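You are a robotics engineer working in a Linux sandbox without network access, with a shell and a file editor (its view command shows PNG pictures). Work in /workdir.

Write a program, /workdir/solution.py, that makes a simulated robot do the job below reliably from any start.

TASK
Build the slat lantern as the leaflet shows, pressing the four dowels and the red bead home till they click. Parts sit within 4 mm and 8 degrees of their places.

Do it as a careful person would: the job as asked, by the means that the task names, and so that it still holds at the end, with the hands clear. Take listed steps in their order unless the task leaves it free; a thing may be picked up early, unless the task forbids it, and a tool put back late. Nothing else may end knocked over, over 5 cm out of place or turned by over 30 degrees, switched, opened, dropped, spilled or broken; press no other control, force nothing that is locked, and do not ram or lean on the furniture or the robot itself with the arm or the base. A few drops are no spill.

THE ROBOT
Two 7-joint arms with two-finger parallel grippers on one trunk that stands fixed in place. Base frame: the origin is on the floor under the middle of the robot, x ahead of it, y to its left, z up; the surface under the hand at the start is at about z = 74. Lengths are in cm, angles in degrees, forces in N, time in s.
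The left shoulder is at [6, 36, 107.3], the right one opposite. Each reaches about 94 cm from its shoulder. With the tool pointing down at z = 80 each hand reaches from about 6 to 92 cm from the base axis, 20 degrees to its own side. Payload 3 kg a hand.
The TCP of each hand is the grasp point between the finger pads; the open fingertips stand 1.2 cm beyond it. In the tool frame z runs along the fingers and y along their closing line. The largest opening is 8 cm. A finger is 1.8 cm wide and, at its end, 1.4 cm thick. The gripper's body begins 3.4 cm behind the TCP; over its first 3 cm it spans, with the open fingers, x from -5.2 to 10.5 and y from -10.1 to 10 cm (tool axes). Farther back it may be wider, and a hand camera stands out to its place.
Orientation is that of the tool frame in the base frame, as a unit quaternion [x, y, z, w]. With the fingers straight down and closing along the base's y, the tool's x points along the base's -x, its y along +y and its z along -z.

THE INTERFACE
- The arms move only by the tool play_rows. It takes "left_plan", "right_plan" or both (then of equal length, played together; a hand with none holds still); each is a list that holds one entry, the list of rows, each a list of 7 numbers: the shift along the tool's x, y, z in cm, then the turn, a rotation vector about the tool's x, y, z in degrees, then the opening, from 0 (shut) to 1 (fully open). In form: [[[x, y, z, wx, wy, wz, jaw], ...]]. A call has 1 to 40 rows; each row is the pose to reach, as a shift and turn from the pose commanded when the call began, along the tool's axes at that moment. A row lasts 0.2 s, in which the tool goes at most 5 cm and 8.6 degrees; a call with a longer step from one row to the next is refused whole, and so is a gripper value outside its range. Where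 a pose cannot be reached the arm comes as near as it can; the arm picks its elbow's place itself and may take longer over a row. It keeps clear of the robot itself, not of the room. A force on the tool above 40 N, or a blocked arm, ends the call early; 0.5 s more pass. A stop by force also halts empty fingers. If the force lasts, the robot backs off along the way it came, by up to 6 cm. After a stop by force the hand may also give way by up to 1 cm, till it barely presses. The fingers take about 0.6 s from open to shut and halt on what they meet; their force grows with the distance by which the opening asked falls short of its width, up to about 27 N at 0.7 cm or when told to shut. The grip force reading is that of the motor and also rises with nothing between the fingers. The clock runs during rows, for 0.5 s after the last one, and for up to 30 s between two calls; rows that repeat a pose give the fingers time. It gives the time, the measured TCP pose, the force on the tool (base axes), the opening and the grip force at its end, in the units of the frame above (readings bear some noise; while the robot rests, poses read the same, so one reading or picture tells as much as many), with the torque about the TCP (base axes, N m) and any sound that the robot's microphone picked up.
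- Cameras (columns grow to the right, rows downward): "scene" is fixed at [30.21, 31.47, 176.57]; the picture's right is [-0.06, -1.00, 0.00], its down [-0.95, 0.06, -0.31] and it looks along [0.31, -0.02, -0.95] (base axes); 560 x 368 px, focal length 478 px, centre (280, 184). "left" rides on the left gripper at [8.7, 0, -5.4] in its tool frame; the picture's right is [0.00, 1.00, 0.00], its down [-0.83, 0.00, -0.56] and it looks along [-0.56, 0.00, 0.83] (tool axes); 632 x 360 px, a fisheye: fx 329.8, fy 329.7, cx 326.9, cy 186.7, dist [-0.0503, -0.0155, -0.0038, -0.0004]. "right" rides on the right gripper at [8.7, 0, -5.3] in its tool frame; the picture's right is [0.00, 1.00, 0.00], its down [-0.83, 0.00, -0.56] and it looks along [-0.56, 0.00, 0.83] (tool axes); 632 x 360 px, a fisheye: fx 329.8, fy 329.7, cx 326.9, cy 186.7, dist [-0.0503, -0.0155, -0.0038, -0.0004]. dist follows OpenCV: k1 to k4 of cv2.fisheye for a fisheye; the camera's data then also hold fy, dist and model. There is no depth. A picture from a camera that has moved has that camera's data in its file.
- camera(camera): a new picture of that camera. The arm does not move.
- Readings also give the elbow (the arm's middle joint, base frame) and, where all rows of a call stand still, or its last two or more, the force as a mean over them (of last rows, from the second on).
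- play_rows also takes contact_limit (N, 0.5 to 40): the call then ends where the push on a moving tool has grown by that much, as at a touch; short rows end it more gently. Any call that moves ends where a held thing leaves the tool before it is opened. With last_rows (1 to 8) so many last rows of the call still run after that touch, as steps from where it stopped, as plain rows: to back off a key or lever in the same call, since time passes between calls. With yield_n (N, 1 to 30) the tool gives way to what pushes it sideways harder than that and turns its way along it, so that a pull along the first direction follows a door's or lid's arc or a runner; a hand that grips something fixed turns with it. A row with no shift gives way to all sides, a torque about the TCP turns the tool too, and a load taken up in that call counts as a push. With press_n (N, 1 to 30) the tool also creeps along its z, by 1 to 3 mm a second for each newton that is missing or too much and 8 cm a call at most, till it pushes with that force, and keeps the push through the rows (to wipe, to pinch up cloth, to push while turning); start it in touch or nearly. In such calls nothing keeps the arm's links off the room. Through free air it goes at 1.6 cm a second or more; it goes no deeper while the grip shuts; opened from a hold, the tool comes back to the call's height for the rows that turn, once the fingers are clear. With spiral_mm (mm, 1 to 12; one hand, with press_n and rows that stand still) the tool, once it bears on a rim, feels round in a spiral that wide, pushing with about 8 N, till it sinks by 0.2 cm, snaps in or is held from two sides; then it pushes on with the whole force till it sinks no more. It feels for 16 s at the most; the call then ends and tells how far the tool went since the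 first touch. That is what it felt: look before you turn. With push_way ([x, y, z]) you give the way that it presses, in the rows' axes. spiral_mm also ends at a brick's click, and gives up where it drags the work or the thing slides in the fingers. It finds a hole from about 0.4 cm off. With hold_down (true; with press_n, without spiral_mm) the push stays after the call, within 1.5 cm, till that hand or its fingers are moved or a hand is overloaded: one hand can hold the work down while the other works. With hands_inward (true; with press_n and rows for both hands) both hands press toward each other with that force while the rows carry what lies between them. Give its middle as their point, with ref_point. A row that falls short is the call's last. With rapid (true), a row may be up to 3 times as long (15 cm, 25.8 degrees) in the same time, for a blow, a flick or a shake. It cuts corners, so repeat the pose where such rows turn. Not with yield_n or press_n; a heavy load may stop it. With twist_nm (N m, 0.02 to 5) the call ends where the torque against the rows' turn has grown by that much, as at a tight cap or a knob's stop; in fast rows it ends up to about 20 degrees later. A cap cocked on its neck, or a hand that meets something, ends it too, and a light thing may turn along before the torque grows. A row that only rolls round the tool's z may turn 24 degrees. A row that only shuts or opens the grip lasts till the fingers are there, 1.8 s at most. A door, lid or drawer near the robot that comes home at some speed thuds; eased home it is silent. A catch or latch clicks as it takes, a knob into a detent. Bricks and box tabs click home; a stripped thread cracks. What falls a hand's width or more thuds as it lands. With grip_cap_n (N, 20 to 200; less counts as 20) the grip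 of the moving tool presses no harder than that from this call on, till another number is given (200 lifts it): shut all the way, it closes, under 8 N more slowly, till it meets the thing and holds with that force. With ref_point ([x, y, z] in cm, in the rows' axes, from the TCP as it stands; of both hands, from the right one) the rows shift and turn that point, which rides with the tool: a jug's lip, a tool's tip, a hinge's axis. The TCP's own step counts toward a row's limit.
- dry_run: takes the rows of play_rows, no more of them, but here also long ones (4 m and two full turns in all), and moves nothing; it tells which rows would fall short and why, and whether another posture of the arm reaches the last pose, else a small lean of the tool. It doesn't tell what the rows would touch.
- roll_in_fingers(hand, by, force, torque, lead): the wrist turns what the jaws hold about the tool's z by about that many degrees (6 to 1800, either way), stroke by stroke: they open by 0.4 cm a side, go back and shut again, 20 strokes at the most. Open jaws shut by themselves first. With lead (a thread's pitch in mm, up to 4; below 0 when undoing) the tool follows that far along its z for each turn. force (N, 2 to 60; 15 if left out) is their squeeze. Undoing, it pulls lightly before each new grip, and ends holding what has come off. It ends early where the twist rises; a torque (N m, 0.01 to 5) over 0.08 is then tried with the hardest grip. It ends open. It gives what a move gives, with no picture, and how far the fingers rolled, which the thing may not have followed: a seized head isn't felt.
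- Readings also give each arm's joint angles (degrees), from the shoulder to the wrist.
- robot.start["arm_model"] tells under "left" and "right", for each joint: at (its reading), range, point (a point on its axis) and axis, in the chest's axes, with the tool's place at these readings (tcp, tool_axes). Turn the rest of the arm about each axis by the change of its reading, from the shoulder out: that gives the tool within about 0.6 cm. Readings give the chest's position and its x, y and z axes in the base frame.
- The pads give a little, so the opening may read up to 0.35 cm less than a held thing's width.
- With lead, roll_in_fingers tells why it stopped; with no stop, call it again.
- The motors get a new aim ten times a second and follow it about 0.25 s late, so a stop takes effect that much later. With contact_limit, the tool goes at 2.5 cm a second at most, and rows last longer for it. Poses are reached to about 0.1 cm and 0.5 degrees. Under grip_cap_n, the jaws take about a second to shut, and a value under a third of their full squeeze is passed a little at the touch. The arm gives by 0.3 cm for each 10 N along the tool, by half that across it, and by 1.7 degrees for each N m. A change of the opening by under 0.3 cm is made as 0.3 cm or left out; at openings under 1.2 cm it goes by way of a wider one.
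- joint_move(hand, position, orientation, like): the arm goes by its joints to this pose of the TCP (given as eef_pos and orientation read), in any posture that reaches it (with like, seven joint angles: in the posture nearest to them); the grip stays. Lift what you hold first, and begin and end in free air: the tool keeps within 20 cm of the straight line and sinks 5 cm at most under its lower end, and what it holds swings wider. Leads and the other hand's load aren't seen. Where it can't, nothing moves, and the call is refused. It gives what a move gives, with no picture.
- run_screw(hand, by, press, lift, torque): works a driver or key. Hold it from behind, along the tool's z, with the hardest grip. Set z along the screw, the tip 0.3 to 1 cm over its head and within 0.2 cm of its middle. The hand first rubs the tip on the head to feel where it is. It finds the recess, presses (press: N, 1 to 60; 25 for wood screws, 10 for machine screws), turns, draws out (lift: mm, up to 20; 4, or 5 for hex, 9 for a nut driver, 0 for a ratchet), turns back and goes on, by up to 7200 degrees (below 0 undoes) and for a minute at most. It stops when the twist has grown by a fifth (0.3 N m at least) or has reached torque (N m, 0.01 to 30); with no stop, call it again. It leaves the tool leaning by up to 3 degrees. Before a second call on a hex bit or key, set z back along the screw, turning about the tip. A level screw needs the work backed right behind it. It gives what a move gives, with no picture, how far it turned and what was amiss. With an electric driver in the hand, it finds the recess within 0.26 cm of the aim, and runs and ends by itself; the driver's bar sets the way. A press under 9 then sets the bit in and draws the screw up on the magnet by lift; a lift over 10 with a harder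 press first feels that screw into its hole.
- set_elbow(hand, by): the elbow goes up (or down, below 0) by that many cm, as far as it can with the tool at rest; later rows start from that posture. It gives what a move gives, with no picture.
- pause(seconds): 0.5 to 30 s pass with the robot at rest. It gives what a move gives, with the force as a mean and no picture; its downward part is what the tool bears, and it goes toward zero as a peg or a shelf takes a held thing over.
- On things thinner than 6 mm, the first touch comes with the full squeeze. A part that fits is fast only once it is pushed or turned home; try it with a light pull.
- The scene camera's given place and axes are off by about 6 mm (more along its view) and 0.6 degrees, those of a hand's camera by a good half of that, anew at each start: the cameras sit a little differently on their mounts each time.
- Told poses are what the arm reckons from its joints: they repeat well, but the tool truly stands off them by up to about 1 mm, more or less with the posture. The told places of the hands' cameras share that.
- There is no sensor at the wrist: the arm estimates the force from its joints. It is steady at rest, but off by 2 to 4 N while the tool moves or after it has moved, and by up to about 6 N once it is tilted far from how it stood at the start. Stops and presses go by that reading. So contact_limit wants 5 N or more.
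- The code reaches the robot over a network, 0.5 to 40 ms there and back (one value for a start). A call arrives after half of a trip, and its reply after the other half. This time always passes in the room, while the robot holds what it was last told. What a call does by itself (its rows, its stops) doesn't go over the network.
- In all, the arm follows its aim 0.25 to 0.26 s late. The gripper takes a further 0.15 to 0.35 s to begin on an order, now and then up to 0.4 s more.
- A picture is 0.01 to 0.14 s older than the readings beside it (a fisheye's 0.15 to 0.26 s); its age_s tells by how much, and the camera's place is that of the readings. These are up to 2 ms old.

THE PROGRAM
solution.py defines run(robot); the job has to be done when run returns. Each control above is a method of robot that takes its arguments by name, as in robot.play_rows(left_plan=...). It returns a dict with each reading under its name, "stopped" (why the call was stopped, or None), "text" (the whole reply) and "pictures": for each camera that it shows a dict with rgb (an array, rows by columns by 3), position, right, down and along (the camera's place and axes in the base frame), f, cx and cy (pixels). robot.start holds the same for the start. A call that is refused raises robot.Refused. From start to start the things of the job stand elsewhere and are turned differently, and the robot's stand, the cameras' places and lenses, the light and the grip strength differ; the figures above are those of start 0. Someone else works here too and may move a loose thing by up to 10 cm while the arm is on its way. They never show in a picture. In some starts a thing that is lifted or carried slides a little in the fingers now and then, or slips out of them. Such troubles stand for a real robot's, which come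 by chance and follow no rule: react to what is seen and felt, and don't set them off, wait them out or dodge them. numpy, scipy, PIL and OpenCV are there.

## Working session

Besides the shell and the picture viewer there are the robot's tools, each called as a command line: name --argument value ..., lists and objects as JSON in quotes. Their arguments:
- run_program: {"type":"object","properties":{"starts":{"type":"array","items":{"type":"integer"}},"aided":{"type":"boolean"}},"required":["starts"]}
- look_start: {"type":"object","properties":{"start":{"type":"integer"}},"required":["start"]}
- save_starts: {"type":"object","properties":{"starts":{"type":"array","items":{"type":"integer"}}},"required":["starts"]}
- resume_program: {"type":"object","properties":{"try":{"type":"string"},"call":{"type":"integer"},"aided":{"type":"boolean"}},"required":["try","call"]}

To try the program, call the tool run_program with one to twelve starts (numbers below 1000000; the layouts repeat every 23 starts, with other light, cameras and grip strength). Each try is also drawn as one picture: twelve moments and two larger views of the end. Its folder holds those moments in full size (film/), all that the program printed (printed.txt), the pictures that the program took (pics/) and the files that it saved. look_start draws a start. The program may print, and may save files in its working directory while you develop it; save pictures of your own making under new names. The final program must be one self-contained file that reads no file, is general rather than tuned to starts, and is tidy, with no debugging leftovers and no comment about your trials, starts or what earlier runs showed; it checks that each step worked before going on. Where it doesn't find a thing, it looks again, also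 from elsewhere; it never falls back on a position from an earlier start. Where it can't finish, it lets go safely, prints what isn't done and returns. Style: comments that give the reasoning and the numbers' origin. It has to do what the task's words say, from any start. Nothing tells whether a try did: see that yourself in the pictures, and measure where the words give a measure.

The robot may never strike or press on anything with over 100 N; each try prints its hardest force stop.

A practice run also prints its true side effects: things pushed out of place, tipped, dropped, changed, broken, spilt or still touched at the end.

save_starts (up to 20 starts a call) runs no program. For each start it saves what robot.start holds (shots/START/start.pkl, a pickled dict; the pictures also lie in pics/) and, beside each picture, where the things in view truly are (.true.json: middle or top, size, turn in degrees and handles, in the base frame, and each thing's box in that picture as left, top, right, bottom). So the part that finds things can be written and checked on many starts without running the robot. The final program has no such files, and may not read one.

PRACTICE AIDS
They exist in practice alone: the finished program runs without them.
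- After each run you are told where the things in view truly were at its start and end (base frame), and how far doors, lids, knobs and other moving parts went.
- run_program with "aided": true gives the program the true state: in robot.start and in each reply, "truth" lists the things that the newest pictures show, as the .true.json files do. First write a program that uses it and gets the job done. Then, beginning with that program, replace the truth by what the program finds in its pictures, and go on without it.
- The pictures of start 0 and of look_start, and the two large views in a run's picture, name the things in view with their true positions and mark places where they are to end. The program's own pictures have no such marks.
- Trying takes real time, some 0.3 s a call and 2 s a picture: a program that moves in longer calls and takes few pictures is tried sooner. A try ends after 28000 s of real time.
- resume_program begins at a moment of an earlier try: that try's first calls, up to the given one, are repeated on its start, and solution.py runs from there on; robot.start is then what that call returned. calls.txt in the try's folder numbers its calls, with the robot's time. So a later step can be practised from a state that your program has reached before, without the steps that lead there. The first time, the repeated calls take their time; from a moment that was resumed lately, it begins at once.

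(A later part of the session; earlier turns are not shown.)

View /workdir/v/a.png

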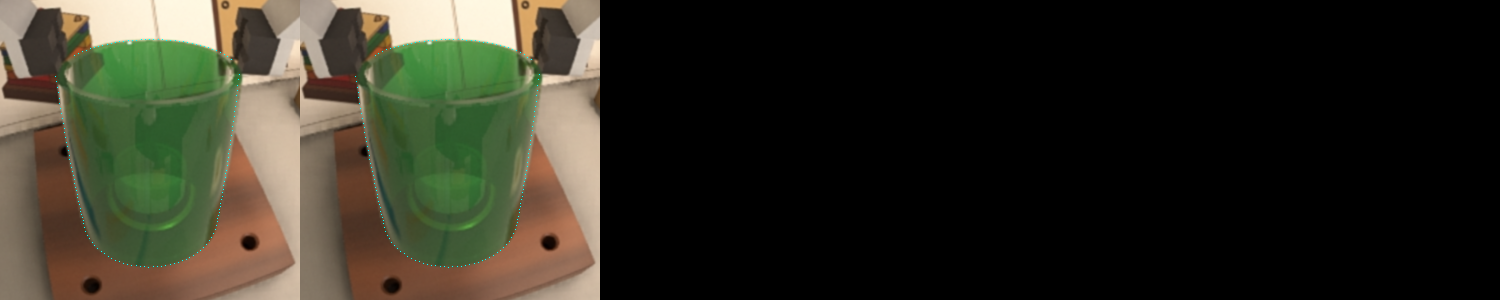

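```bash
cd /workdir && wc -l dev/parts/*.py && cat dev/parts/10_head.py dev/parts/20_shapes.py
```

```text
   146 dev/parts/10_head.py
   281 dev/parts/20_shapes.py
   260 dev/parts/30_vision.py
   238 dev/parts/40_arms.py
   301 dev/parts/50_finding.py
   381 dev/parts/60_bench.py
   180 dev/parts/70_grips.py
   262 dev/parts/75_plan.py
   143 dev/parts/80_hands.py
   217 dev/parts/85_seating.py
   141 dev/parts/90_job.py
  2550 total
"""Builds the slat lantern of the leaflet.

The order is the leaflet's: tea light, shade, four dowels, five crosswise pairs of slats (red,
orange, yellow, green, blue), roof, bead. The left hand builds; the right hand fetches what lies
beyond the left one's reach and lends its camera for a second view.

Every part has a model of its shape. The models are fitted to the edges in the hands' pictures,
which gives the places of the parts on the table, in the fingers and on the lantern, and also the
small errors of the cameras' mounts. The same models, with those of the arms and the room, tell
which grips and ways are free.

Lengths are in cm, angles in degrees, forces in N; places are in the robot's base frame.
"""
import copy
import itertools
import re
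from collections import Counter, namedtuple
from functools import cached_property, lru_cache

import cv2
import numpy as np
from scipy import ndimage
from scipy.spatial.transform import Rotation

# ---------------------------------------------------------------------------------------------
# Measures. The table's height is given; the parts were measured in calibrated close-ups.
# ---------------------------------------------------------------------------------------------
TABLE = 74.0
BASE_SIDE, BASE_HIGH = 12.8, 2.4
RING_RADIUS, RING_HIGH = 2.5, 0.55
HOLE = 4.3  # the holes of base, slats and roof lie this far from the middle, along each side
SLAT_LONG, SLAT_WIDE, SLAT_HIGH = 11.2, 1.8, 1.5
DOWEL_RADIUS, DOWEL_LONG = 0.4, 10.2
DOWEL_SUNK = 1.45  # how deep a dowel that is home stands in the base
RACK_LONG, RACK_WIDE, RACK_HIGH = 15.2, 2.9, 2.35
RACK_PITCH, RACK_FLOOR = 4.0, 0.4
LIGHT_RADIUS, LIGHT_HIGH, FLAME_RADIUS, FLAME_TOP = 1.88, 1.8, 0.35, 3.5
SHADE_RADIUS, SHADE_HIGH = 2.9, 6.6
ROOF_SIDE, ROOF_HIGH = 11.2, 0.4
KNOB_RADIUS, KNOB_TOP, PIN_RADIUS, PIN_TOP = 1.2, 2.6, 0.25, 3.6
BEAD_RADIUS, BEAD_HIGH = 1.0, 2.1
LAYERS = ("red", "orange", "yellow", "green", "blue")

UP = np.array([0.0, 0.0, 1.0])
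DOWN = np.diag([-1.0, 1.0, -1.0])  # the tool with its fingers down, its camera toward the robot


class Trouble(Exception):
    """A step that has not worked."""


def turn(axis, degrees):
    """The rotation matrix about "x", "y" or "z"."""
    c, s = np.cos(np.radians(degrees)), np.sin(np.radians(degrees))
    return np.array({"x": [[1, 0, 0], [0, c, -s], [0, s, c]],
                     "y": [[c, 0, s], [0, 1, 0], [-s, 0, c]],
                     "z": [[c, -s, 0], [s, c, 0], [0, 0, 1]]}[axis])


def from_vector(degrees):
    return cv2.Rodrigues(np.radians(np.asarray(degrees, float)))[0]


def to_vector(rot):
    return Rotation.from_matrix(rot).as_rotvec(degrees=True)


def norm(v):
    return np.sqrt(np.einsum("...i,...i", v, v))


def cross(a, b):
    return a[..., [1, 2, 0]] * b[..., [2, 0, 1]] - a[..., [2, 0, 1]] * b[..., [1, 2, 0]]


def unit(v):
    return v / (norm(v)[..., None] + 1e-12)


def wrap(degrees, period=360.0):
    return (degrees + period / 2) % period - period / 2


def heading(v):
    return np.degrees(np.arctan2(v[1], v[0]))


def angle_between(a, b):
    return np.degrees(np.arccos(np.clip(np.dot(unit(a), unit(b)), -1, 1)))


class Pose:
    """A place and an orientation. a @ b is the pose b, given in the frame of a."""

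    def __init__(self, pos=(0, 0, 0), rot=np.eye(3)):
        self.pos, self.rot = np.array(pos, float), np.array(rot, float)

    def __matmul__(self, other):
        return Pose(self.pos + self.rot @ other.pos, self.rot @ other.rot)

    def inverse(self):
        return Pose(-self.rot.T @ self.pos, self.rot.T)

    def outward(self, points):
        return np.asarray(points, float) @ self.rot.T + self.pos

    def inward(self, points):
        return (np.asarray(points, float) - self.pos) @ self.rot

    def shifted(self, by):
        return Pose(self.pos + by, self.rot)

    def lifted(self, by):
        return self.shifted(UP * by)

    def close_to(self, other):
        return norm(self.pos - other.pos) < 0.4 and norm(to_vector(self.rot.T @ other.rot)) < 2

    @property
    def yaw(self):
        return heading(self.rot[:, 0])

    @property
    def tilt(self):
        return angle_between(self.rot[:, 2], UP)


def standing(x, y, yaw=0.0, z=TABLE):
    return Pose([x, y, z], turn("z", yaw))


def tool(pos, yaw=0.0, pitch=0.0):
    """A pose of the tool. A pitch about its closing line lowers the camera and tilts its view up."""
    return Pose(pos, turn("z", yaw) @ turn("y", -pitch) @ DOWN)


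def frame(pos, z, x):
    """The pose with this z axis whose x axis lies toward x."""
    z = unit(z)
    x = unit(x - z * np.dot(x, z))
    return Pose(pos, np.array([x, cross(z, x), z]).T)


def swing(a, b):
    """The shortest turn, as a rotation vector, that takes the direction a to the direction b."""
    return unit(cross(a, b)) * angle_between(a, b)
# ---------------------------------------------------------------------------------------------
# Shapes: every thing is a few convex solids
# ---------------------------------------------------------------------------------------------
def box_corners(low, high):
    return np.array(list(itertools.product(*zip(low, high))), float)


class Box:
    """A block between two corners. With a colour, its outline is looked for in pictures."""

    def __init__(self, low, high, colour=None):
        self.low, self.high = np.array(low, float), np.array(high, float)
        self.colour = colour
        self.corners = box_corners(low, high)

    def distance(self, points):
        over = np.maximum(self.low - points, points - self.high)
        return norm(np.maximum(over, 0)) + np.minimum(over.max(-1), 0)

    def crossing(self, eye, ways):
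        """The stretch, as shares of each way from the eye, that lies within the solid."""
        ways = np.where(np.abs(ways) < 1e-9, 1e-9, ways)
        a, b = (self.low - eye) / ways, (self.high - eye) / ways
        return np.minimum(a, b).max(-1), np.maximum(a, b).min(-1)

    def ticks(self):
        """Marks along each axis, 0.5 cm apart, or wider on a large solid."""
        step = max(0.5, norm(self.high - self.low) / 22)
        return [np.linspace(a, b, int(np.ceil((b - a) / step)) + 1)
                for a, b in zip(self.low, self.high)]

    @cached_property
    def skin(self):
        points = np.stack(np.meshgrid(*self.ticks()), -1).reshape(-1, 3)
        return points[self.distance(points) > -1e-6]


class Round(Box):
    """A convex body turned about z, from (height, radius) pairs; for distances, a cylinder."""

    def __init__(self, profile, colour=None):
        heights, radii = np.array(profile, float).T
        self.colour, self.radius = colour, radii.max()
        self.low = np.array([-self.radius, -self.radius, heights.min()])
        self.high = np.array([self.radius, self.radius, heights.max()])
        self.corners = np.vstack([circle(r, 48) + UP * z for z, r in profile])

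    def distance(self, points):
        over = np.stack([norm(points[..., :2]) - self.radius,
                         np.maximum(self.low[2] - points[..., 2], points[..., 2] - self.high[2])], -1)
        return norm(np.maximum(over, 0)) + np.minimum(over.max(-1), 0)

    def crossing(self, eye, ways):
        enter, leave = Box.crossing(self, eye, ways)
        a, b = (ways[:, :2] ** 2).sum(1) + 1e-12, ways[:, :2] @ eye[:2]
        square = b * b - a * (eye[:2] @ eye[:2] - self.radius ** 2)
        root = np.sqrt(np.maximum(square, 0))
        return np.maximum(enter, (-b - root) / a), np.minimum(leave, (-b + root) / a)

    @cached_property
    def skin(self):
        across, _, heights = self.ticks()
        return np.vstack([circle(self.radius, 3 * len(across)) + UP * z for z in heights])


def circle(radius, count):
    a = np.arange(count) * 2 * np.pi / count
    return np.stack([radius * np.cos(a), radius * np.sin(a), 0 * a], 1)


def block(long, wide, high, colour=None):
    return Box([-long / 2, -wide / 2, 0], [long / 2, wide / 2, high], colour)


def post(radius, low, high, colour=None):
    return Round([(low, radius), (high, radius)], colour)


# The solids of each kind of thing, about the middle of its foot. Dowel and bead have eased ends.
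BEAD_FOOT = [(0, 0.58), (0.05, 0.79), (0.2, 0.94), (0.4, BEAD_RADIUS)]
SOLIDS = {
    "base": [block(BASE_SIDE, BASE_SIDE, BASE_HIGH, "brown"),
             post(RING_RADIUS, BASE_HIGH, BASE_HIGH + RING_HIGH)],
    "tea light": [post(LIGHT_RADIUS, 0, LIGHT_HIGH, "white"),
                  post(LIGHT_RADIUS, LIGHT_HIGH - 0.01, LIGHT_HIGH, "white"),
                  post(FLAME_RADIUS, LIGHT_HIGH, FLAME_TOP)],
    "shade": [post(SHADE_RADIUS, 0, SHADE_HIGH, "tint")],
    "rack": [block(RACK_LONG, RACK_WIDE, RACK_HIGH, "wood")],
    "dowel": [Round([(0, 0.3), (0.1, DOWEL_RADIUS), (DOWEL_LONG - 0.1, DOWEL_RADIUS),
                     (DOWEL_LONG, 0.3)], "wood")],
    "roof": [block(ROOF_SIDE, ROOF_SIDE, ROOF_HIGH, "wood"),
             post(KNOB_RADIUS, ROOF_HIGH, KNOB_TOP), post(PIN_RADIUS, KNOB_TOP, PIN_TOP)],
    "bead": [Round(BEAD_FOOT + [(1.65, BEAD_RADIUS), (1.87, 0.93), (2.03, 0.72), (BEAD_HIGH, 0.45)], "red")],
    "hole": [post(0.41, -0.19, -0.18, "black")],  # in the base, under its chamfer
    **{colour + " slat": [block(SLAT_LONG, SLAT_WIDE, SLAT_HIGH, colour)] for colour in LAYERS},
}


class Thing:
    """A part or a piece of the room, where it is believed to be."""

    def __init__(self, name, pose, solids=None):
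        self.name, self.pose = name, pose
        self.solids = SOLIDS[name] if solids is None else solids
        self.low = np.min([s.low for s in self.solids], 0)
        self.high = np.max([s.high for s in self.solids], 0)
        self.bounds = np.vstack([box_corners(s.low, s.high) for s in self.solids])
        self.centre, self.kind = (self.low + self.high) / 2, name.split()[-1]

    @property
    def is_round(self):
        return isinstance(self.solids[0], Round)

    @property
    def rests(self):
        """Whether it rests squarely on the table, whichever side is up."""
        return np.abs(self.pose.rot[2]).max() > 0.9999 and abs(self.lowest - TABLE) < 0.05

    @property
    def stands(self):
        return self.rests and self.pose.tilt < 1

    @property
    def lowest(self):
        return self.pose.outward(self.bounds)[:, 2].min()

    def at(self, pose):
        twin = copy.copy(self)
        twin.pose = pose
        return twin

    @property
    def middle(self):
        return self.pose.outward(self.centre)

    def turned(self, rot):
        """The thing, turned in its own axes about its middle."""
        return self.at(self.pose @ Pose(self.centre, rot) @ Pose(-self.centre))

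    def laid(self, point, rot):
        """The thing on the table, in an orientation, with its middle over a point."""
        twin = self.at(Pose(point, rot) @ Pose(-self.centre))
        return twin.at(twin.pose.lifted(TABLE - twin.lowest))

    def corners(self):
        return self.pose.outward(np.vstack([s.corners for s in self.solids]))

    def skin(self):
        """Points on the surface."""
        return self.pose.outward(np.vstack([s.skin for s in self.solids]))

    def distance(self, points):
        own = self.pose.inward(points)
        return np.min([s.distance(own) for s in self.solids], 0)

    def hides(self, eye, points, depth=0.25):
        """Which points lie at least depth behind the thing's surface, seen from the eye."""
        eye, hidden = self.pose.inward(eye), np.zeros(len(points), bool)
        ways = self.pose.inward(points) - eye
        for solid in self.solids:
            enter, leave = solid.crossing(eye, ways)
            hidden |= (np.minimum(leave, 1) - np.maximum(enter, 0)) * norm(ways) > depth
        return hidden


# How a thing can rest: as it should, and the ways in which it may have fallen.
UPRIGHT, ON_END, ON_SIDE = np.eye(3), turn("y", -90), turn("x", 90)
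OVER = turn("x", 180)
TIPPED = turn("x", 22)  # let go like this, bead and tea light fall onto their feet; they topple from 37 on
REVERSIBLE = ("slat", "dowel", "bead", "shade")  # these are the same either way up


def turns_of(thing):
    """The turns about its axis that leave a thing looking the same."""
    step = 15 if thing.is_round else 90 if thing.kind in ("roof", "base") else 180
    return [Pose(rot=turn("z", yaw)) for yaw in range(0, 360, step)]


class Seated(Thing):
    """A part that sits on another thing, at a place in that one's frame, and moves with it."""

    def __init__(self, name, holder, place):
        self.holder, self.home = holder, True  # a push fit is not home till it has clicked
        super().__init__(name, holder.pose @ place)

    @property
    def pose(self):
        return self.holder.pose @ self.place

    @pose.setter
    def pose(self, pose):
        self.place = self.holder.pose.inverse() @ pose


# The hand in the tool frame, from the given measures and from its outline as the other hand's
# camera sees it: body, the small box on its back, camera, camera's stalk, wrist, wrist's knob.
TIP = 1.2  # the fingertips stand this far beyond the TCP
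HAND = Thing("hand", Pose(), [
    Box([-2.1, -10.15, -12.5], [2.1, 10.1, -3.4]), Box([-5.3, -1.8, -8.2], [-2, 1.8, -4.4]),
    Box([7.2, -1.7, -8.4], [11.1, 1.7, -4.9]), Box([2, -0.7, -10], [7.5, 0.7, -7]),
    post(4.5, -29, -9.5), Box([-3, 0, -15.5], [3, 9.2, -11])])


@lru_cache(maxsize=256)
def fingers(width, fat=0.0):
    """Both fingers at an opening: the pad's end, the slanting part and the thick root."""
    solids = []
    for half, inner, outer, back, front in ((0.9, 0.0, 1.4, -1.0, TIP), (1.0, 0.5, 2.1, -1.8, -0.9),
                                            (1.1, 0.7, 2.7, -3.5, -1.6)):
        for side in (1, -1):
            ys = sorted((side * (width / 2 + inner - fat), side * (width / 2 + outer + fat)))
            solids.append(Box([-half - fat, ys[0], back], [half + fat, ys[1], front + fat]))
    return Thing("fingers", Pose(), solids)


LEAFLET_WIDE, LEAFLET_HIGH, LEAFLET_LEAN = 42.6, 30.3, 27.0  # an A3 board on a folded stand
TABLE_DEEP = 50.0
OWN_WIDE = 74.1  # farther than this from the table's left edge lies another kit, which is left alone
WALL_GAP = 3.15  # between the table's left edge and the wall


def leaflet(foot):
    half = LEAFLET_WIDE / 2
    return Thing("leaflet", foot @ Pose(rot=turn("y", LEAFLET_LEAN)),
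                 [Box([0, -half, 0], [2, half, LEAFLET_HIGH])])


class Room:
    """All that is not a part, from the table's near left corner and the middle of the leaflet's foot."""

    def __init__(self, corner, foot):
        def piece(name, origin, low, high):
            return Thing(name, origin, [Box(low, high)])

        self.corner, self.foot, self.leaflet = corner, foot, leaflet(foot)
        half = LEAFLET_WIDE / 2
        self.table = piece("table", corner, [-0.5, -200, -10], [100, 0.5, 0])
        self.furniture = [
            self.table, self.leaflet, leaflet(corner @ Pose([31.2, -102.5, 0])),
            piece("stand", foot, [1, -half, 0], [19, half, 2]),
            piece("stand", foot, [6, -half, 0], [19, half, 11]),
            piece("stand", foot, [12, -half, 0], [19, half, 22]),
            piece("wall", corner, [-120, WALL_GAP, -80], [100, 50, 150]),
            piece("wall", corner, [TABLE_DEEP + 1, -200, -80], [100, 50, 150]),
            piece("door frame", corner, [-2.2, WALL_GAP - 1.8, -80], [3.5, WALL_GAP, 150]),
            piece("door handle", corner, [-22, WALL_GAP - 7, 25.5], [-7, WALL_GAP, 30]),
            piece("other kit", corner, [4, -79, 0], [15.5, -OWN_WIDE, 3.3]),
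            piece("other kit", corner, [18.5, -79, 0], [28.7, -OWN_WIDE, 5]),
            piece("other kit", corner, [2.5, -92, 0], [31, -82, 5]),
            piece("other kit", corner, [2.5, -140, 0], [31, -92, 10])]

    def on_table(self, points, inset=0.0):
        """Which points lie over the part of the table that belongs to this job."""
        own, behind = self.corner.inward(points), self.foot.inward(points)
        return ((own[..., 0] > inset) & (own[..., 0] < TABLE_DEEP - inset)
                & (own[..., 1] < -inset) & (own[..., 1] > inset - OWN_WIDE)
                & ((behind[..., 0] < -inset) | (np.abs(behind[..., 1]) > LEAFLET_WIDE / 2 + inset)))


class Space:
    """What a hand has to keep clear of: loose things as points, large ones as solids."""

    def __init__(self, loose, large):
        self.things = [*loose, *large]
        self.skins = [t.skin() for t in loose]
        self.axes = np.array([t.pose.rot for t in self.things])
        shifts = np.array([t.pose.pos @ t.pose.rot for t in self.things])
        self.low, self.high = shifts + [t.low for t in self.things], shifts + [t.high for t in self.things]

    def touched(self, body, margin):
        """The things that a body comes nearer to than margin."""
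        spread = body.pose.outward(body.bounds) @ self.axes
        near = ((spread.min(1) < self.high + margin) & (spread.max(1) > self.low - margin)).all(1)
        found = set()
        for i in np.flatnonzero(near):
            solid, points = (body, self.skins[i]) if i < len(self.skins) else (self.things[i], body.skin())
            own = solid.pose.inward(points)
            points = points[((own > solid.low - margin) & (own < solid.high + margin)).all(1)]
            if len(points) and solid.distance(points).min() < margin:
                found.add(self.things[i])
        return found
```

```bash
cd /workdir && cat dev/parts/30_vision.py
```

```text
# ---------------------------------------------------------------------------------------------
# Pictures
# ---------------------------------------------------------------------------------------------
# Hue (degrees) and saturation of each material once the table has been balanced to grey. The
# ranges are wide enough for shaded sides and for highlights, where the red channel clips.
COLOURS = {"red": ((-20, 10), (0.42, 2)), "orange": ((12, 37), (0.59, 2)),
           "yellow": ((38, 70), (0.54, 2)), "green": ((105, 165), (0.28, 2)),
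           "glass": ((90, 165), (0.17, 2)), "blue": ((205, 250), (0.24, 2)),
           "brown": ((7, 28), (0.22, 0.66)), "wood": ((25, 100), (0.13, 0.64)),
           "dull": ((-999, 999), (-1, 0.25))}


class Camera:
    """What is learnt about a hand's camera: its mount's error and its colour cast."""

    def __init__(self, grey=None):
        self.mount = np.zeros(6)  # a shift and a turn, in the camera's own axes
        self.grey = grey


def sample(image, pixels):
    """The image's values at pixels of any shape (..., 2); zero outside."""
    flat = np.asarray(pixels, np.float32).reshape(-1, 2)
    padded = np.vstack([flat, np.zeros((-len(flat) % 512, 2), np.float32)]).reshape(-1, 512, 2)
    values = cv2.remap(image, padded, None, cv2.INTER_LINEAR).reshape(-1, *image.shape[2:])
    return values[:len(flat)].reshape(*np.shape(pixels)[:-1], *image.shape[2:])


class View:
    """A picture of a hand's fisheye camera. hands are the grippers, which may hide things."""

    def __init__(self, picture, camera, hands=()):
        self.camera, self.hands = camera, list(hands)
        self.rgb = cv2.GaussianBlur(picture["rgb"].astype(np.float32), (0, 0), 0.6)
        axes = np.array([picture["right"], picture["down"], picture["along"]], float).T
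        self.told = Pose(picture["position"], Rotation.from_matrix(axes).as_matrix())
        self.focal = np.array([picture["f"], picture["fy"]])
        self.centre = np.array([picture["cx"], picture["cy"]])
        self.lens = np.array(picture["dist"], float)
        self.maps = {}
        if camera.grey is None:
            camera.grey = self.table_colour()

    @property
    def pose(self):
        mount = self.camera.mount
        return self.told @ Pose(mount[:3], from_vector(mount[3:]))

    def detach(self):
        """Gives the view a camera of its own, whose mount may be fitted to this one picture."""
        self.told, self.camera = self.pose, Camera(self.camera.grey)
        return self

    def project(self, points):
        """The pixels of points, by OpenCV's fisheye model; far outside for those behind."""
        own = self.pose.inward(points)
        off = norm(own[..., :2]) + 1e-9
        angle = np.arctan2(off, own[..., 2])
        bent = np.where(angle < 1.3, angle * np.polyval([*self.lens[::-1], 1], angle ** 2), 9.0)
        return self.centre + self.focal * own[..., :2] * (bent / off)[..., None]

    def shows(self, points, things=(), border=3):
        """Which points lie in the picture (within the lens' bright circle) and are not hidden."""
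        pixels, eye = self.project(points), self.pose.pos
        size = np.array(self.rgb.shape[1::-1])
        seen = ((pixels > border) & (pixels < size - 1 - border)).all(-1)
        seen &= norm((pixels - self.centre) / self.focal) < 0.93
        for thing in [*self.hands, *things]:
            if seen.any():
                seen[seen] = ~thing.hides(eye, points[seen])
        return seen

    def table_colour(self):
        """The colour of the table, which fills most of a picture taken from high above it."""
        spots = np.mgrid[-14:15, -20:21, 0:1].reshape(3, -1).T.astype(float)
        ahead = self.told.rot[:, 2]
        spots += self.told.pos + ahead * (TABLE - self.told.pos[2]) / ahead[2]
        colours = sample(self.rgb, self.project(spots[self.shows(spots)]))
        bright = colours.max(1)
        colours = colours[(colours.min(1) > 0.64 * bright) & (bright < 250) & (bright > 60)]
        return np.median(colours / colours[:, 1:2], 0).astype(np.float32)

    def colour(self, name):
        """How well each pixel has a colour, from 0 to 1. White, black and the glass's tint go by contrast."""
        if "hsv" not in self.maps:
            self.maps["hsv"] = cv2.cvtColor(self.rgb / self.camera.grey / 255, cv2.COLOR_RGB2HSV)
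        if name not in self.maps:
            hue, strength, value = cv2.split(self.maps["hsv"])
            if name == "white":
                self.maps[name] = 4 * np.log(self.rgb[..., 1:].mean(-1) + 10)
            elif name == "black":
                self.maps[name] = -np.log(self.rgb.mean(-1) + 10)
            elif name == "tint":
                self.maps[name] = 3.5 * np.log((self.rgb[..., 1] + 10) / (self.rgb[..., 0] + 10))
            else:
                (h0, h1), (s0, s1) = COLOURS[name]
                hue = np.where(hue > 300, hue - 360, hue)
                self.maps[name] = (np.clip(np.minimum(hue - h0, h1 - hue) / 4 + 0.5, 0, 1)
                                   * np.clip(np.minimum(strength - s0, s1 - strength) / 0.08 + 0.5, 0, 1)
                                   * np.clip(value / 0.04 - 0.5, 0, 1)).astype(np.float32)
        return self.maps[name]


# ---------------------------------------------------------------------------------------------
# Fitting a model to the edges in pictures
# ---------------------------------------------------------------------------------------------
def outline(solid, pose, view, spacing=5.0):
    """Points on a solid's outline, in its own frame, and the outline's outward normals in the picture."""
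    eye = pose.inward(view.pose.pos)
    rays = unit(solid.corners - eye)
    ahead = unit(rays.mean(0))
    across = unit(cross(ahead, np.eye(3)[np.argmin(np.abs(ahead))]))
    flat = rays @ np.array([across, cross(ahead, across)]).T / np.maximum(rays @ ahead, 0.02)[:, None]
    ring = solid.corners[cv2.convexHull((flat * 1000).astype(np.float32), returnPoints=False)[:, 0]]
    ring = np.vstack([ring, ring[:1]])
    rays = unit(ring - eye)
    run = np.r_[0, np.cumsum(norm(np.diff(rays, axis=0)))] * view.focal[0]
    count = int(np.clip(run[-1] / spacing, 40, 160))
    marks = (np.arange(count) + 0.5) * run[-1] / count
    points, before, after = (np.stack([np.interp(marks + d, run, ring[:, i]) for i in range(3)], 1)
                             for d in (0, -1.5, 1.5))
    here, back, forth = (view.project(pose.outward(p)) for p in (points, before, after))
    along = unit(forth - back)
    normals = np.stack([along[:, 1], -along[:, 0]], 1)
    inward = view.project(pose.outward(points + 0.01 * ((solid.low + solid.high) / 2 - points))) - here
    normals *= -np.sign((normals * inward).sum(1))[:, None]
    straight = (unit(forth - here) * unit(here - back)).sum(1) > 0.9  # corners are blurred away
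    return points[straight], normals[straight]


class Edges:
    """Where a thing's outline is found in one view, within reach (cm) of where it is expected."""

    def __init__(self, thing, view, reach, others=()):
        self.thing, self.view = thing, view
        solids = [s for s in thing.solids if s.colour]
        if thing.kind == "light":  # while it is upright, only its top stands out from the table
            solids = solids[-1:] if thing.pose.tilt < 20 else solids[:1]
        found = [self.search(s, reach, others) for s in solids]
        self.expected = sum(f[0] for f in found)
        self.points, self.normals, self.pixels = (np.vstack([f[i] for f in found]) for i in (1, 2, 3))

    def search(self, solid, reach, others):
        view, pose = self.view, self.thing.pose
        points, normals = outline(solid, pose, view)
        own = [s for s in self.thing.solids if s is not solid and s.low[2] >= solid.high[2] - 1e-6]
        hiding = [t for t in others if t is not self.thing and (self.thing.kind, t.kind) != ("hole", "base")]
        seen = view.shows(pose.outward(points), hiding + ([Thing("rest", pose, own)] if own else []))
        points, normals = points[seen], normals[seen]
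        if len(points) == 0:
            return 0, points, normals, normals
        places = pose.outward(points)
        pixels = view.project(places)
        span = np.clip(reach * view.focal[0] / norm(places - view.pose.pos), 2.0, 40.0)
        steps = np.arange(-np.ceil(span.max()) - 4, np.ceil(span.max()) + 4.1, 0.5)
        lines = pixels[:, None] + steps[:, None] * normals[:, None]
        # First the step from the thing's colour to another one, the nearest of equal ones.
        step = np.r_[np.ones(5), np.zeros(3), -np.ones(5)] / 5
        fall = ndimage.correlate1d(sample(view.colour(solid.colour), lines), step, axis=1, mode="nearest")
        fall *= fall >= ndimage.maximum_filter1d(fall, 7, axis=1)
        near = np.abs(steps) / span[:, None]
        best = np.argmax(np.where(near <= 1, np.minimum(fall, 1) * (1 - 0.35 * near), -1), 1)
        rows = np.arange(len(points))
        good = fall[rows, best] > 0.35
        # Then, to a fraction of a pixel, the steepest change of the picture itself next to it.
        side = np.stack([normals[:, 1], -normals[:, 0]], 1)[:, None]
        rgb = sum(sample(view.rgb, lines + k * side) for k in (-1, 0, 1))
        slope = norm(ndimage.gaussian_filter1d(rgb, 1.3, axis=1, order=1))
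        peak = np.argmax(np.where(np.abs(steps - steps[best][:, None]) <= 2.0, slope, -1), 1)
        a, b, c = (slope[rows, peak + k] for k in (-1, 0, 1))
        good &= (b >= a) & (b >= c)
        offset = steps[peak] + 0.25 * np.clip((a - c) / np.minimum(a - 2 * b + c, -1e-6), -1, 1)
        pixels = pixels + offset[:, None] * normals
        return len(points), points[good], normals[good], pixels[good]

    def errors(self):
        """How far, in pixels, the model's outline lies outside the edges found."""
        model = self.view.project(self.thing.pose.outward(self.points))
        return ((model - self.pixels) * self.normals).sum(1)


# How far a pose may be off, for its shifts and its turns about the thing's own axes (0: fixed).
ON_TABLE = (3, 3, 0, 0, 0, 30)
ASKEW = (0.3, 0.3, 0.3, 4, 4, 4)
MOUNT = (0.3, 0.3, 0.5, 0.35, 0.35, 0.35)  # the given errors of a camera's mount


def adjust(edges, freedom, cameras=(), start=None):
    """Moves things (and cameras' mounts) so that the models' outlines lie on the edges.

    freedom gives for each thing how far it may be off the pose in start. Edges count as good to
    half a pixel, and those far off count little.
    """
    things = list(freedom)
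    start = start or {t: t.pose for t in things}
    scales = np.array([freedom[t] for t in things] + [MOUNT] * len(cameras), float).reshape(-1, 6)
    free = scales > 0
    now = np.zeros(scales.shape)
    for i, thing in enumerate(things):
        pivot = Pose(thing.centre)
        change = (start[thing] @ pivot).inverse() @ thing.pose @ pivot
        now[i] = np.r_[change.pos, to_vector(change.rot)]
    for i, camera in enumerate(cameras):
        now[len(things) + i] = camera.mount

    def errors(x):
        now[free] = x * scales[free]
        for thing, row in zip(things, now):
            thing.pose = (start[thing] @ Pose(thing.centre + row[:3], from_vector(row[3:]))
                          @ Pose(-thing.centre))
        for camera, row in zip(cameras, now[len(things):]):
            camera.mount = row.copy()
        return np.concatenate([e.errors() for e in edges]) / 0.5

    x = now[free] / scales[free]
    for _ in range(3):  # Gauss-Newton steps, each with its weights found by iteration
        off, step = errors(x), np.zeros(len(x))
        slopes = np.array([errors(x + d) - off for d in 0.001 * np.eye(len(x))]) / 0.001
        for _ in range(12):
            # Edges count fully up to the typical error, so that a model that is far off is drawn in.
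            left = off + step @ slopes
            soft = max(1.5, np.percentile(np.abs(left), 60)) if len(left) else 1.5
            weighted = slopes / (1 + (left / soft) ** 2)
            step = np.linalg.solve(weighted @ slopes.T + np.eye(len(x)), -weighted @ off - x)
        x = x + step
        if np.abs(step @ slopes).max(initial=0) < 1:
            break
    errors(x)


FOUND = 0.45  # a true fit gives an agreement of 0.7 and more


def enough(thing):
    """The agreement from which a thing counts as found. The glass's edges are faint, and much of a
    dowel is seen against other wood."""
    return 0.3 if thing.kind in ("shade", "dowel") else FOUND


def agreement(edges):
    """The share of the expected outline that was found within 1.5 pixels (or 0.6 mm, close up)."""
    hits = 0
    for e in edges:
        near = e.view.focal[0] * 0.06 / norm(e.thing.pose.outward(e.points) - e.view.pose.pos)
        hits += (np.abs(e.errors()) < np.maximum(near, 1.5)).sum()
    return hits / max(sum(e.expected for e in edges), 12)


def fit(thing, views, freedom, others=(), reaches=(0.8, 0.4, 0.2), riders=(), cameras=()):
    """Fits a thing, with what rides on it, to views, searching ever closer; gives the agreement."""
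    def edges(reach):
        return [Edges(t, view, reach, others) for t in (thing, *riders) for view in views]

    start = {thing: thing.pose}
    for reach in reaches:
        found = edges(reach)
        if sum(len(e.points) for e in found) < 8:
            return 0.0
        adjust(found, {thing: freedom}, cameras, start)
    return agreement(edges(0.2))
```

```bash
cd /workdir && cat dev/parts/40_arms.py
```

```text
# ---------------------------------------------------------------------------------------------
# The arms
# ---------------------------------------------------------------------------------------------
# From the arm's model: the wrist joint lies 20.7 behind the TCP and 8.8 off the tool's axis, on
# the shoulder's side. Upper arm and forearm span 71.9 when straight; at 71 the elbow still bends
# by 18 degrees.
WRIST_BACK, WRIST_OFF = 20.7, 8.8
UPPER_ARM, FOREARM, STRETCH = 32.66, 39.28, 71.0
# The last joint goes from -209 to 119. Near its ends the arm swings its elbow out, toward the wall.
ROLL_MIDDLE, ROLL_PLAY = -45.0, 150.0
LEAST_STEEP = np.cos(np.radians(50))  # leaning farther, the wrist nears the end of its bend and flips
# With the third joint near 90 degrees and the upper arm upright, the elbow flips out to the side.
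TWIST_EASY, TWIST_MOST = 25.0, 50.0
ROW_TURN = 7.5  # of the 8.6 degrees that a row may turn


class Linkage:
    """An arm's joints, from its given model, in order to tell beforehand where its elbow will go."""

    def __init__(self, start, side):
        model = start["arm_model"][side]
        chest = Pose(start["chest position"], np.array(start["chest axes"]).T)
        self.zero, self.limits = np.array(model["at"]), np.array(model["range"])
        self.points, self.axes = chest.outward(model["point"]), unit(np.array(model["axis"]) @ chest.rot.T)
        self.tool = chest @ Pose(model["tcp"], np.array(model["tool_axes"]).T)

    def chain(self, joints):
        """The tool's pose, and a point and the direction of each joint's axis."""
        link, points, axes = Pose(), [], []
        for point, axis, angle in zip(self.points, self.axes, joints - self.zero):
            points.append(link.outward(point))
            axes.append(link.rot @ axis)
            rot = from_vector(axis * angle)
            link = link @ Pose(point - rot @ point, rot)
        return link @ self.tool, np.array(points), np.array(axes)

    def rates(self, joints):
        """The tool's pose, and how it shifts and turns for a degree of each joint."""
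        pose, points, axes = self.chain(joints)
        return pose, np.vstack([np.radians(cross(axes, pose.pos - points)).T, axes.T])

    def follow(self, joints, pose):
        """The joints after a step to a pose near by.

        The robot takes the least change of the joints that gets it there, so that its elbow swings
        out by up to 10 cm as the hand turns; this tells the elbow's place to about 0.3 cm.
        """
        now, rates = self.rates(joints)
        return joints + np.linalg.pinv(rates) @ np.r_[pose.pos - now.pos, to_vector(pose.rot @ now.rot.T)]

    def swings(self, joints, sense):
        """Postures, 8 degrees apart, as the elbow swings one way round while the tool stays put."""
        pose, rates = self.rates(joints)
        last = sense * np.linalg.svd(rates)[2][-1]
        for _ in range(12):
            idle = np.linalg.svd(self.rates(joints)[1])[2][-1]
            last = idle * np.sign(idle @ last)
            joints = self.follow(self.follow(joints + 8 * last, pose), pose)
            yield joints

    def allows(self, joints, spare=3):
        return ((joints > self.limits[:, 0] + spare) & (joints < self.limits[:, 1] - spare)).all()


class Arm:
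    """One arm: its readings, its shape and its moves.

    load is what it holds, in the tool frame, and source is that thing as it stood before.
    """

    def __init__(self, robot, side):
        self.robot, self.side = robot, side
        self.sign = 1 if side == "left" else -1
        self.shoulder = np.array([6.0, 36.0 * self.sign, 107.3])
        # Its rest is out of the other hand's way and, on the left, clear of the wall and the door.
        self.rest = tool([52, 34 if side == "left" else -42, TABLE + 29])
        self.camera, self.jaw, self.clicked = Camera(), 1.0, False
        self.load = self.source = None
        # The wrist's housing stands out by 12.5 toward the other arm and by 5.8 on the outer side.
        # The forearm joins it on the inner side and fills out toward the elbow.
        inner, outer = -12.5 * self.sign, 5.8 * self.sign
        self.wrist_shape = Thing("wrist", Pose(), [post(5.4, *sorted((inner, outer)))])
        self.forearm_shape = Thing("forearm", Pose(), [
            Box([-5.5, min(inner, edge), start], [5.5, max(inner, edge), end])
            for edge, start, end in ((0, 3, 11), (outer / 2, 11, 17), (outer, 17, 28))])
        # The elbow's housing stands out by 13 on the outer side; it is given 2.5 to spare.
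        self.elbow_shape = Thing("elbow", Pose(), [post(7, *sorted((0, 15.5 * self.sign)))])
        self.linkage = Linkage(robot.start, side)
        self.note(robot.start)

    def note(self, reply):
        def reading(name):
            return np.array(reply[f"{self.side}_{name}"], float)

        self.pose = Pose(reading("eef_pos"), Rotation.from_quat(reading("orientation")).as_matrix())
        self.width, self.force = float(reading("width")), reading("wrist_force")
        self.joints = reading("joint angles")
        self.elbow = reading("elbow")  # DEV
        self.clicked |= bool(re.search(r"heard:.*(snap|click)", reply["text"]))
        self.text = reply["text"]  # DEV

    # --- geometry ---
    def roll(self, pose):
        """The last joint's angle at a pose, from the middle of its range."""
        return wrap(self.sign * heading(pose.inward(self.shoulder)) - ROLL_MIDDLE)

    def spare(self, pose):
        """How much farther the arm could stretch than it has to."""
        x, y, z = pose.inward(self.shoulder)
        return STRETCH - np.hypot(np.hypot(x, y) - WRIST_OFF, z + WRIST_BACK)

    def reaches(self, pose):
        return self.spare(pose) >= 0 and abs(self.roll(pose)) <= ROLL_PLAY and -pose.rot[2, 2] > LEAST_STEEP

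    def plain_posture(self, pose):
        """The joints at a pose, for an arm that comes there straight from the posture that it began in."""
        joints = self.linkage.zero
        for step in self.line(self.linkage.tool, pose, 4):
            joints = self.linkage.follow(joints, step)
        return joints

    def can_lean(self, pose, space):
        """Whether the joints allow a pose, with the wrist neither flipped over nor turned into something.
        That is in doubt only where the tool leans far."""
        if angle_between(pose.rot[:, 2], -UP) < 38:
            return True
        joints = self.plain_posture(pose)
        return (self.linkage.allows(joints, 9) and abs(joints[2]) < TWIST_MOST and abs(joints[4]) < 100
                and not space.touched(self.limbs(pose, joints)[0], 0))

    def drawn_in(self, pose):
        """The pose, shifted toward the shoulder as far as it takes to reach it."""
        while self.spare(pose) < 0:
            pose = pose.shifted(0.5 * unit((self.shoulder - pose.pos) * [1, 1, 0]))
        return pose

    def usual_posture(self, pose):
        """Wrist and elbow at a pose, with the elbow up, and turned inward if the hand is far out."""
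        toward = self.shoulder - [0, 15 * self.sign * (pose.pos[1] * self.sign > 40), 0]
        wrist = frame(pose.outward([0, 0, -WRIST_BACK]), pose.rot[:, 2], toward - pose.pos).outward([WRIST_OFF, 0, 0])
        span = norm(self.shoulder - wrist)
        rise = np.arccos(min((FOREARM ** 2 + span ** 2 - UPPER_ARM ** 2) / (2 * FOREARM * span), 1))
        return wrist, frame(wrist, toward - wrist, UP).outward(FOREARM * np.array([np.sin(rise), 0, np.cos(rise)]))

    def limbs(self, pose, joints=None):
        """Wrist and forearm at a pose; where the joints are known, the elbow as well."""
        if joints is None:
            (wrist, elbow), known = self.usual_posture(pose), []
        else:
            _, points, axes = self.linkage.chain(joints)
            wrist, elbow = points[5], points[3]
            hinge = axes[3] * np.sign(self.linkage.axes[3, 1])
            known = [self.elbow_shape.at(frame(elbow, hinge, UP))]
        across = cross(pose.rot[:, 2], wrist - pose.pos)
        return [self.wrist_shape.at(frame(wrist, across, pose.rot[:, 2])),
                self.forearm_shape.at(frame(wrist, elbow - wrist, cross(across, elbow - wrist))), *known]

    def body(self):
        """The whole arm as it stands."""
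        return [self.finger_pair(fat=0.3), HAND.at(self.pose), *self.limbs(self.pose, self.joints)]

    def resting_body(self):
        return [HAND.at(self.rest), *self.limbs(self.rest)]

    def finger_pair(self, pose=None, width=None, fat=0.0):
        width = self.width if width is None else width
        return fingers(round(width, 1), fat).at(pose or self.pose)

    def carried(self, pose=None):
        return self.load.at((pose or self.pose) @ self.load.pose)

    def line(self, start, goal, pace):
        """Poses from start to goal, pace apart, with half steps at both ends.

        The turn about the vertical goes the way round that the last joint allows.
        """
        leans = [swing(-UP, p.rot[:, 2]) for p in (start, goal)]
        yaws = []
        for pose, lean in zip((start, goal), leans):
            middle = heading(pose.pos - self.shoulder) + self.sign * ROLL_MIDDLE
            yaws.append(middle + wrap(heading((from_vector(-lean) @ pose.rot @ DOWN)[:, 0]) - middle))
        turned = abs(yaws[1] - yaws[0]) + norm(leans[1] - leans[0])
        count = int(np.ceil(max(norm(goal.pos - start.pos) / pace, turned / ROW_TURN, 1)))
        shares = [*((np.arange(count) + 0.5) / count), 1.0]
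        return [Pose(start.pos + s * (goal.pos - start.pos),
                     from_vector(leans[0] + s * (leans[1] - leans[0]))
                     @ turn("z", yaws[0] + s * (yaws[1] - yaws[0])) @ DOWN) for s in shares]

    # --- moves ---
    def play(self, poses, **options):
        """Goes through poses; gives the reason of a stop, or None.

        Rows are reckoned from the measured pose: in free air it is the commanded one, and after a
        stop or a press it is all that is known.
        """
        while poses:
            back, rows = self.pose.inverse(), []
            for pose in poses[:40]:
                step = back @ pose
                rows.append([*map(float, step.pos), *map(float, to_vector(step.rot)), self.jaw])
                if norm(rows[-1][3:6]) > 165:  # a rotation vector flips over at 180 degrees
                    break
            poses = poses[len(rows):]
            try:
                reply = self.robot.play_rows(**{self.side + "_plan": [rows]}, **options)
            except self.robot.Refused as refusal:
                raise Trouble(f"a move of the {self.side} hand was refused ({refusal})") from None
            self.note(reply)
            if reply["stopped"]:
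                return reply["stopped"]
        return None

    def move(self, *goals, pace=3.5, settle=0, **options):
        """Goes along straight lines; settle is a number of rows to stand still for at the end."""
        poses = [self.pose]
        for goal in goals:
            poses += self.line(poses[-1], goal, pace)
        return self.play(poses[1:] + poses[-1:] * settle, **options)

    def leap(self, pose, joints):
        """Goes by the joints to a pose and a posture; gives the reason of a failure, or None."""
        try:
            reply = self.robot.joint_move(
                hand=self.side, position=pose.pos.tolist(), like=joints.tolist(),
                orientation=Rotation.from_matrix(pose.rot).as_quat().tolist())
        except self.robot.Refused as refusal:
            return str(refusal)
        self.note(reply)
        trace("posture", self.joints, self.joints - joints, self.elbow)  # DEV
        return reply["stopped"] or ("it took another posture" if abs(self.joints - joints).max() > 6 else None)

    def set_fingers(self, width, **options):
        """Opens to a width; 0 shuts them."""
        self.jaw = float(np.clip(width / 8, 0, 1))
        self.play([self.pose] * 3, **options)

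    def picture(self):
        return self.robot.camera(camera=self.side)["pictures"][self.side]
```

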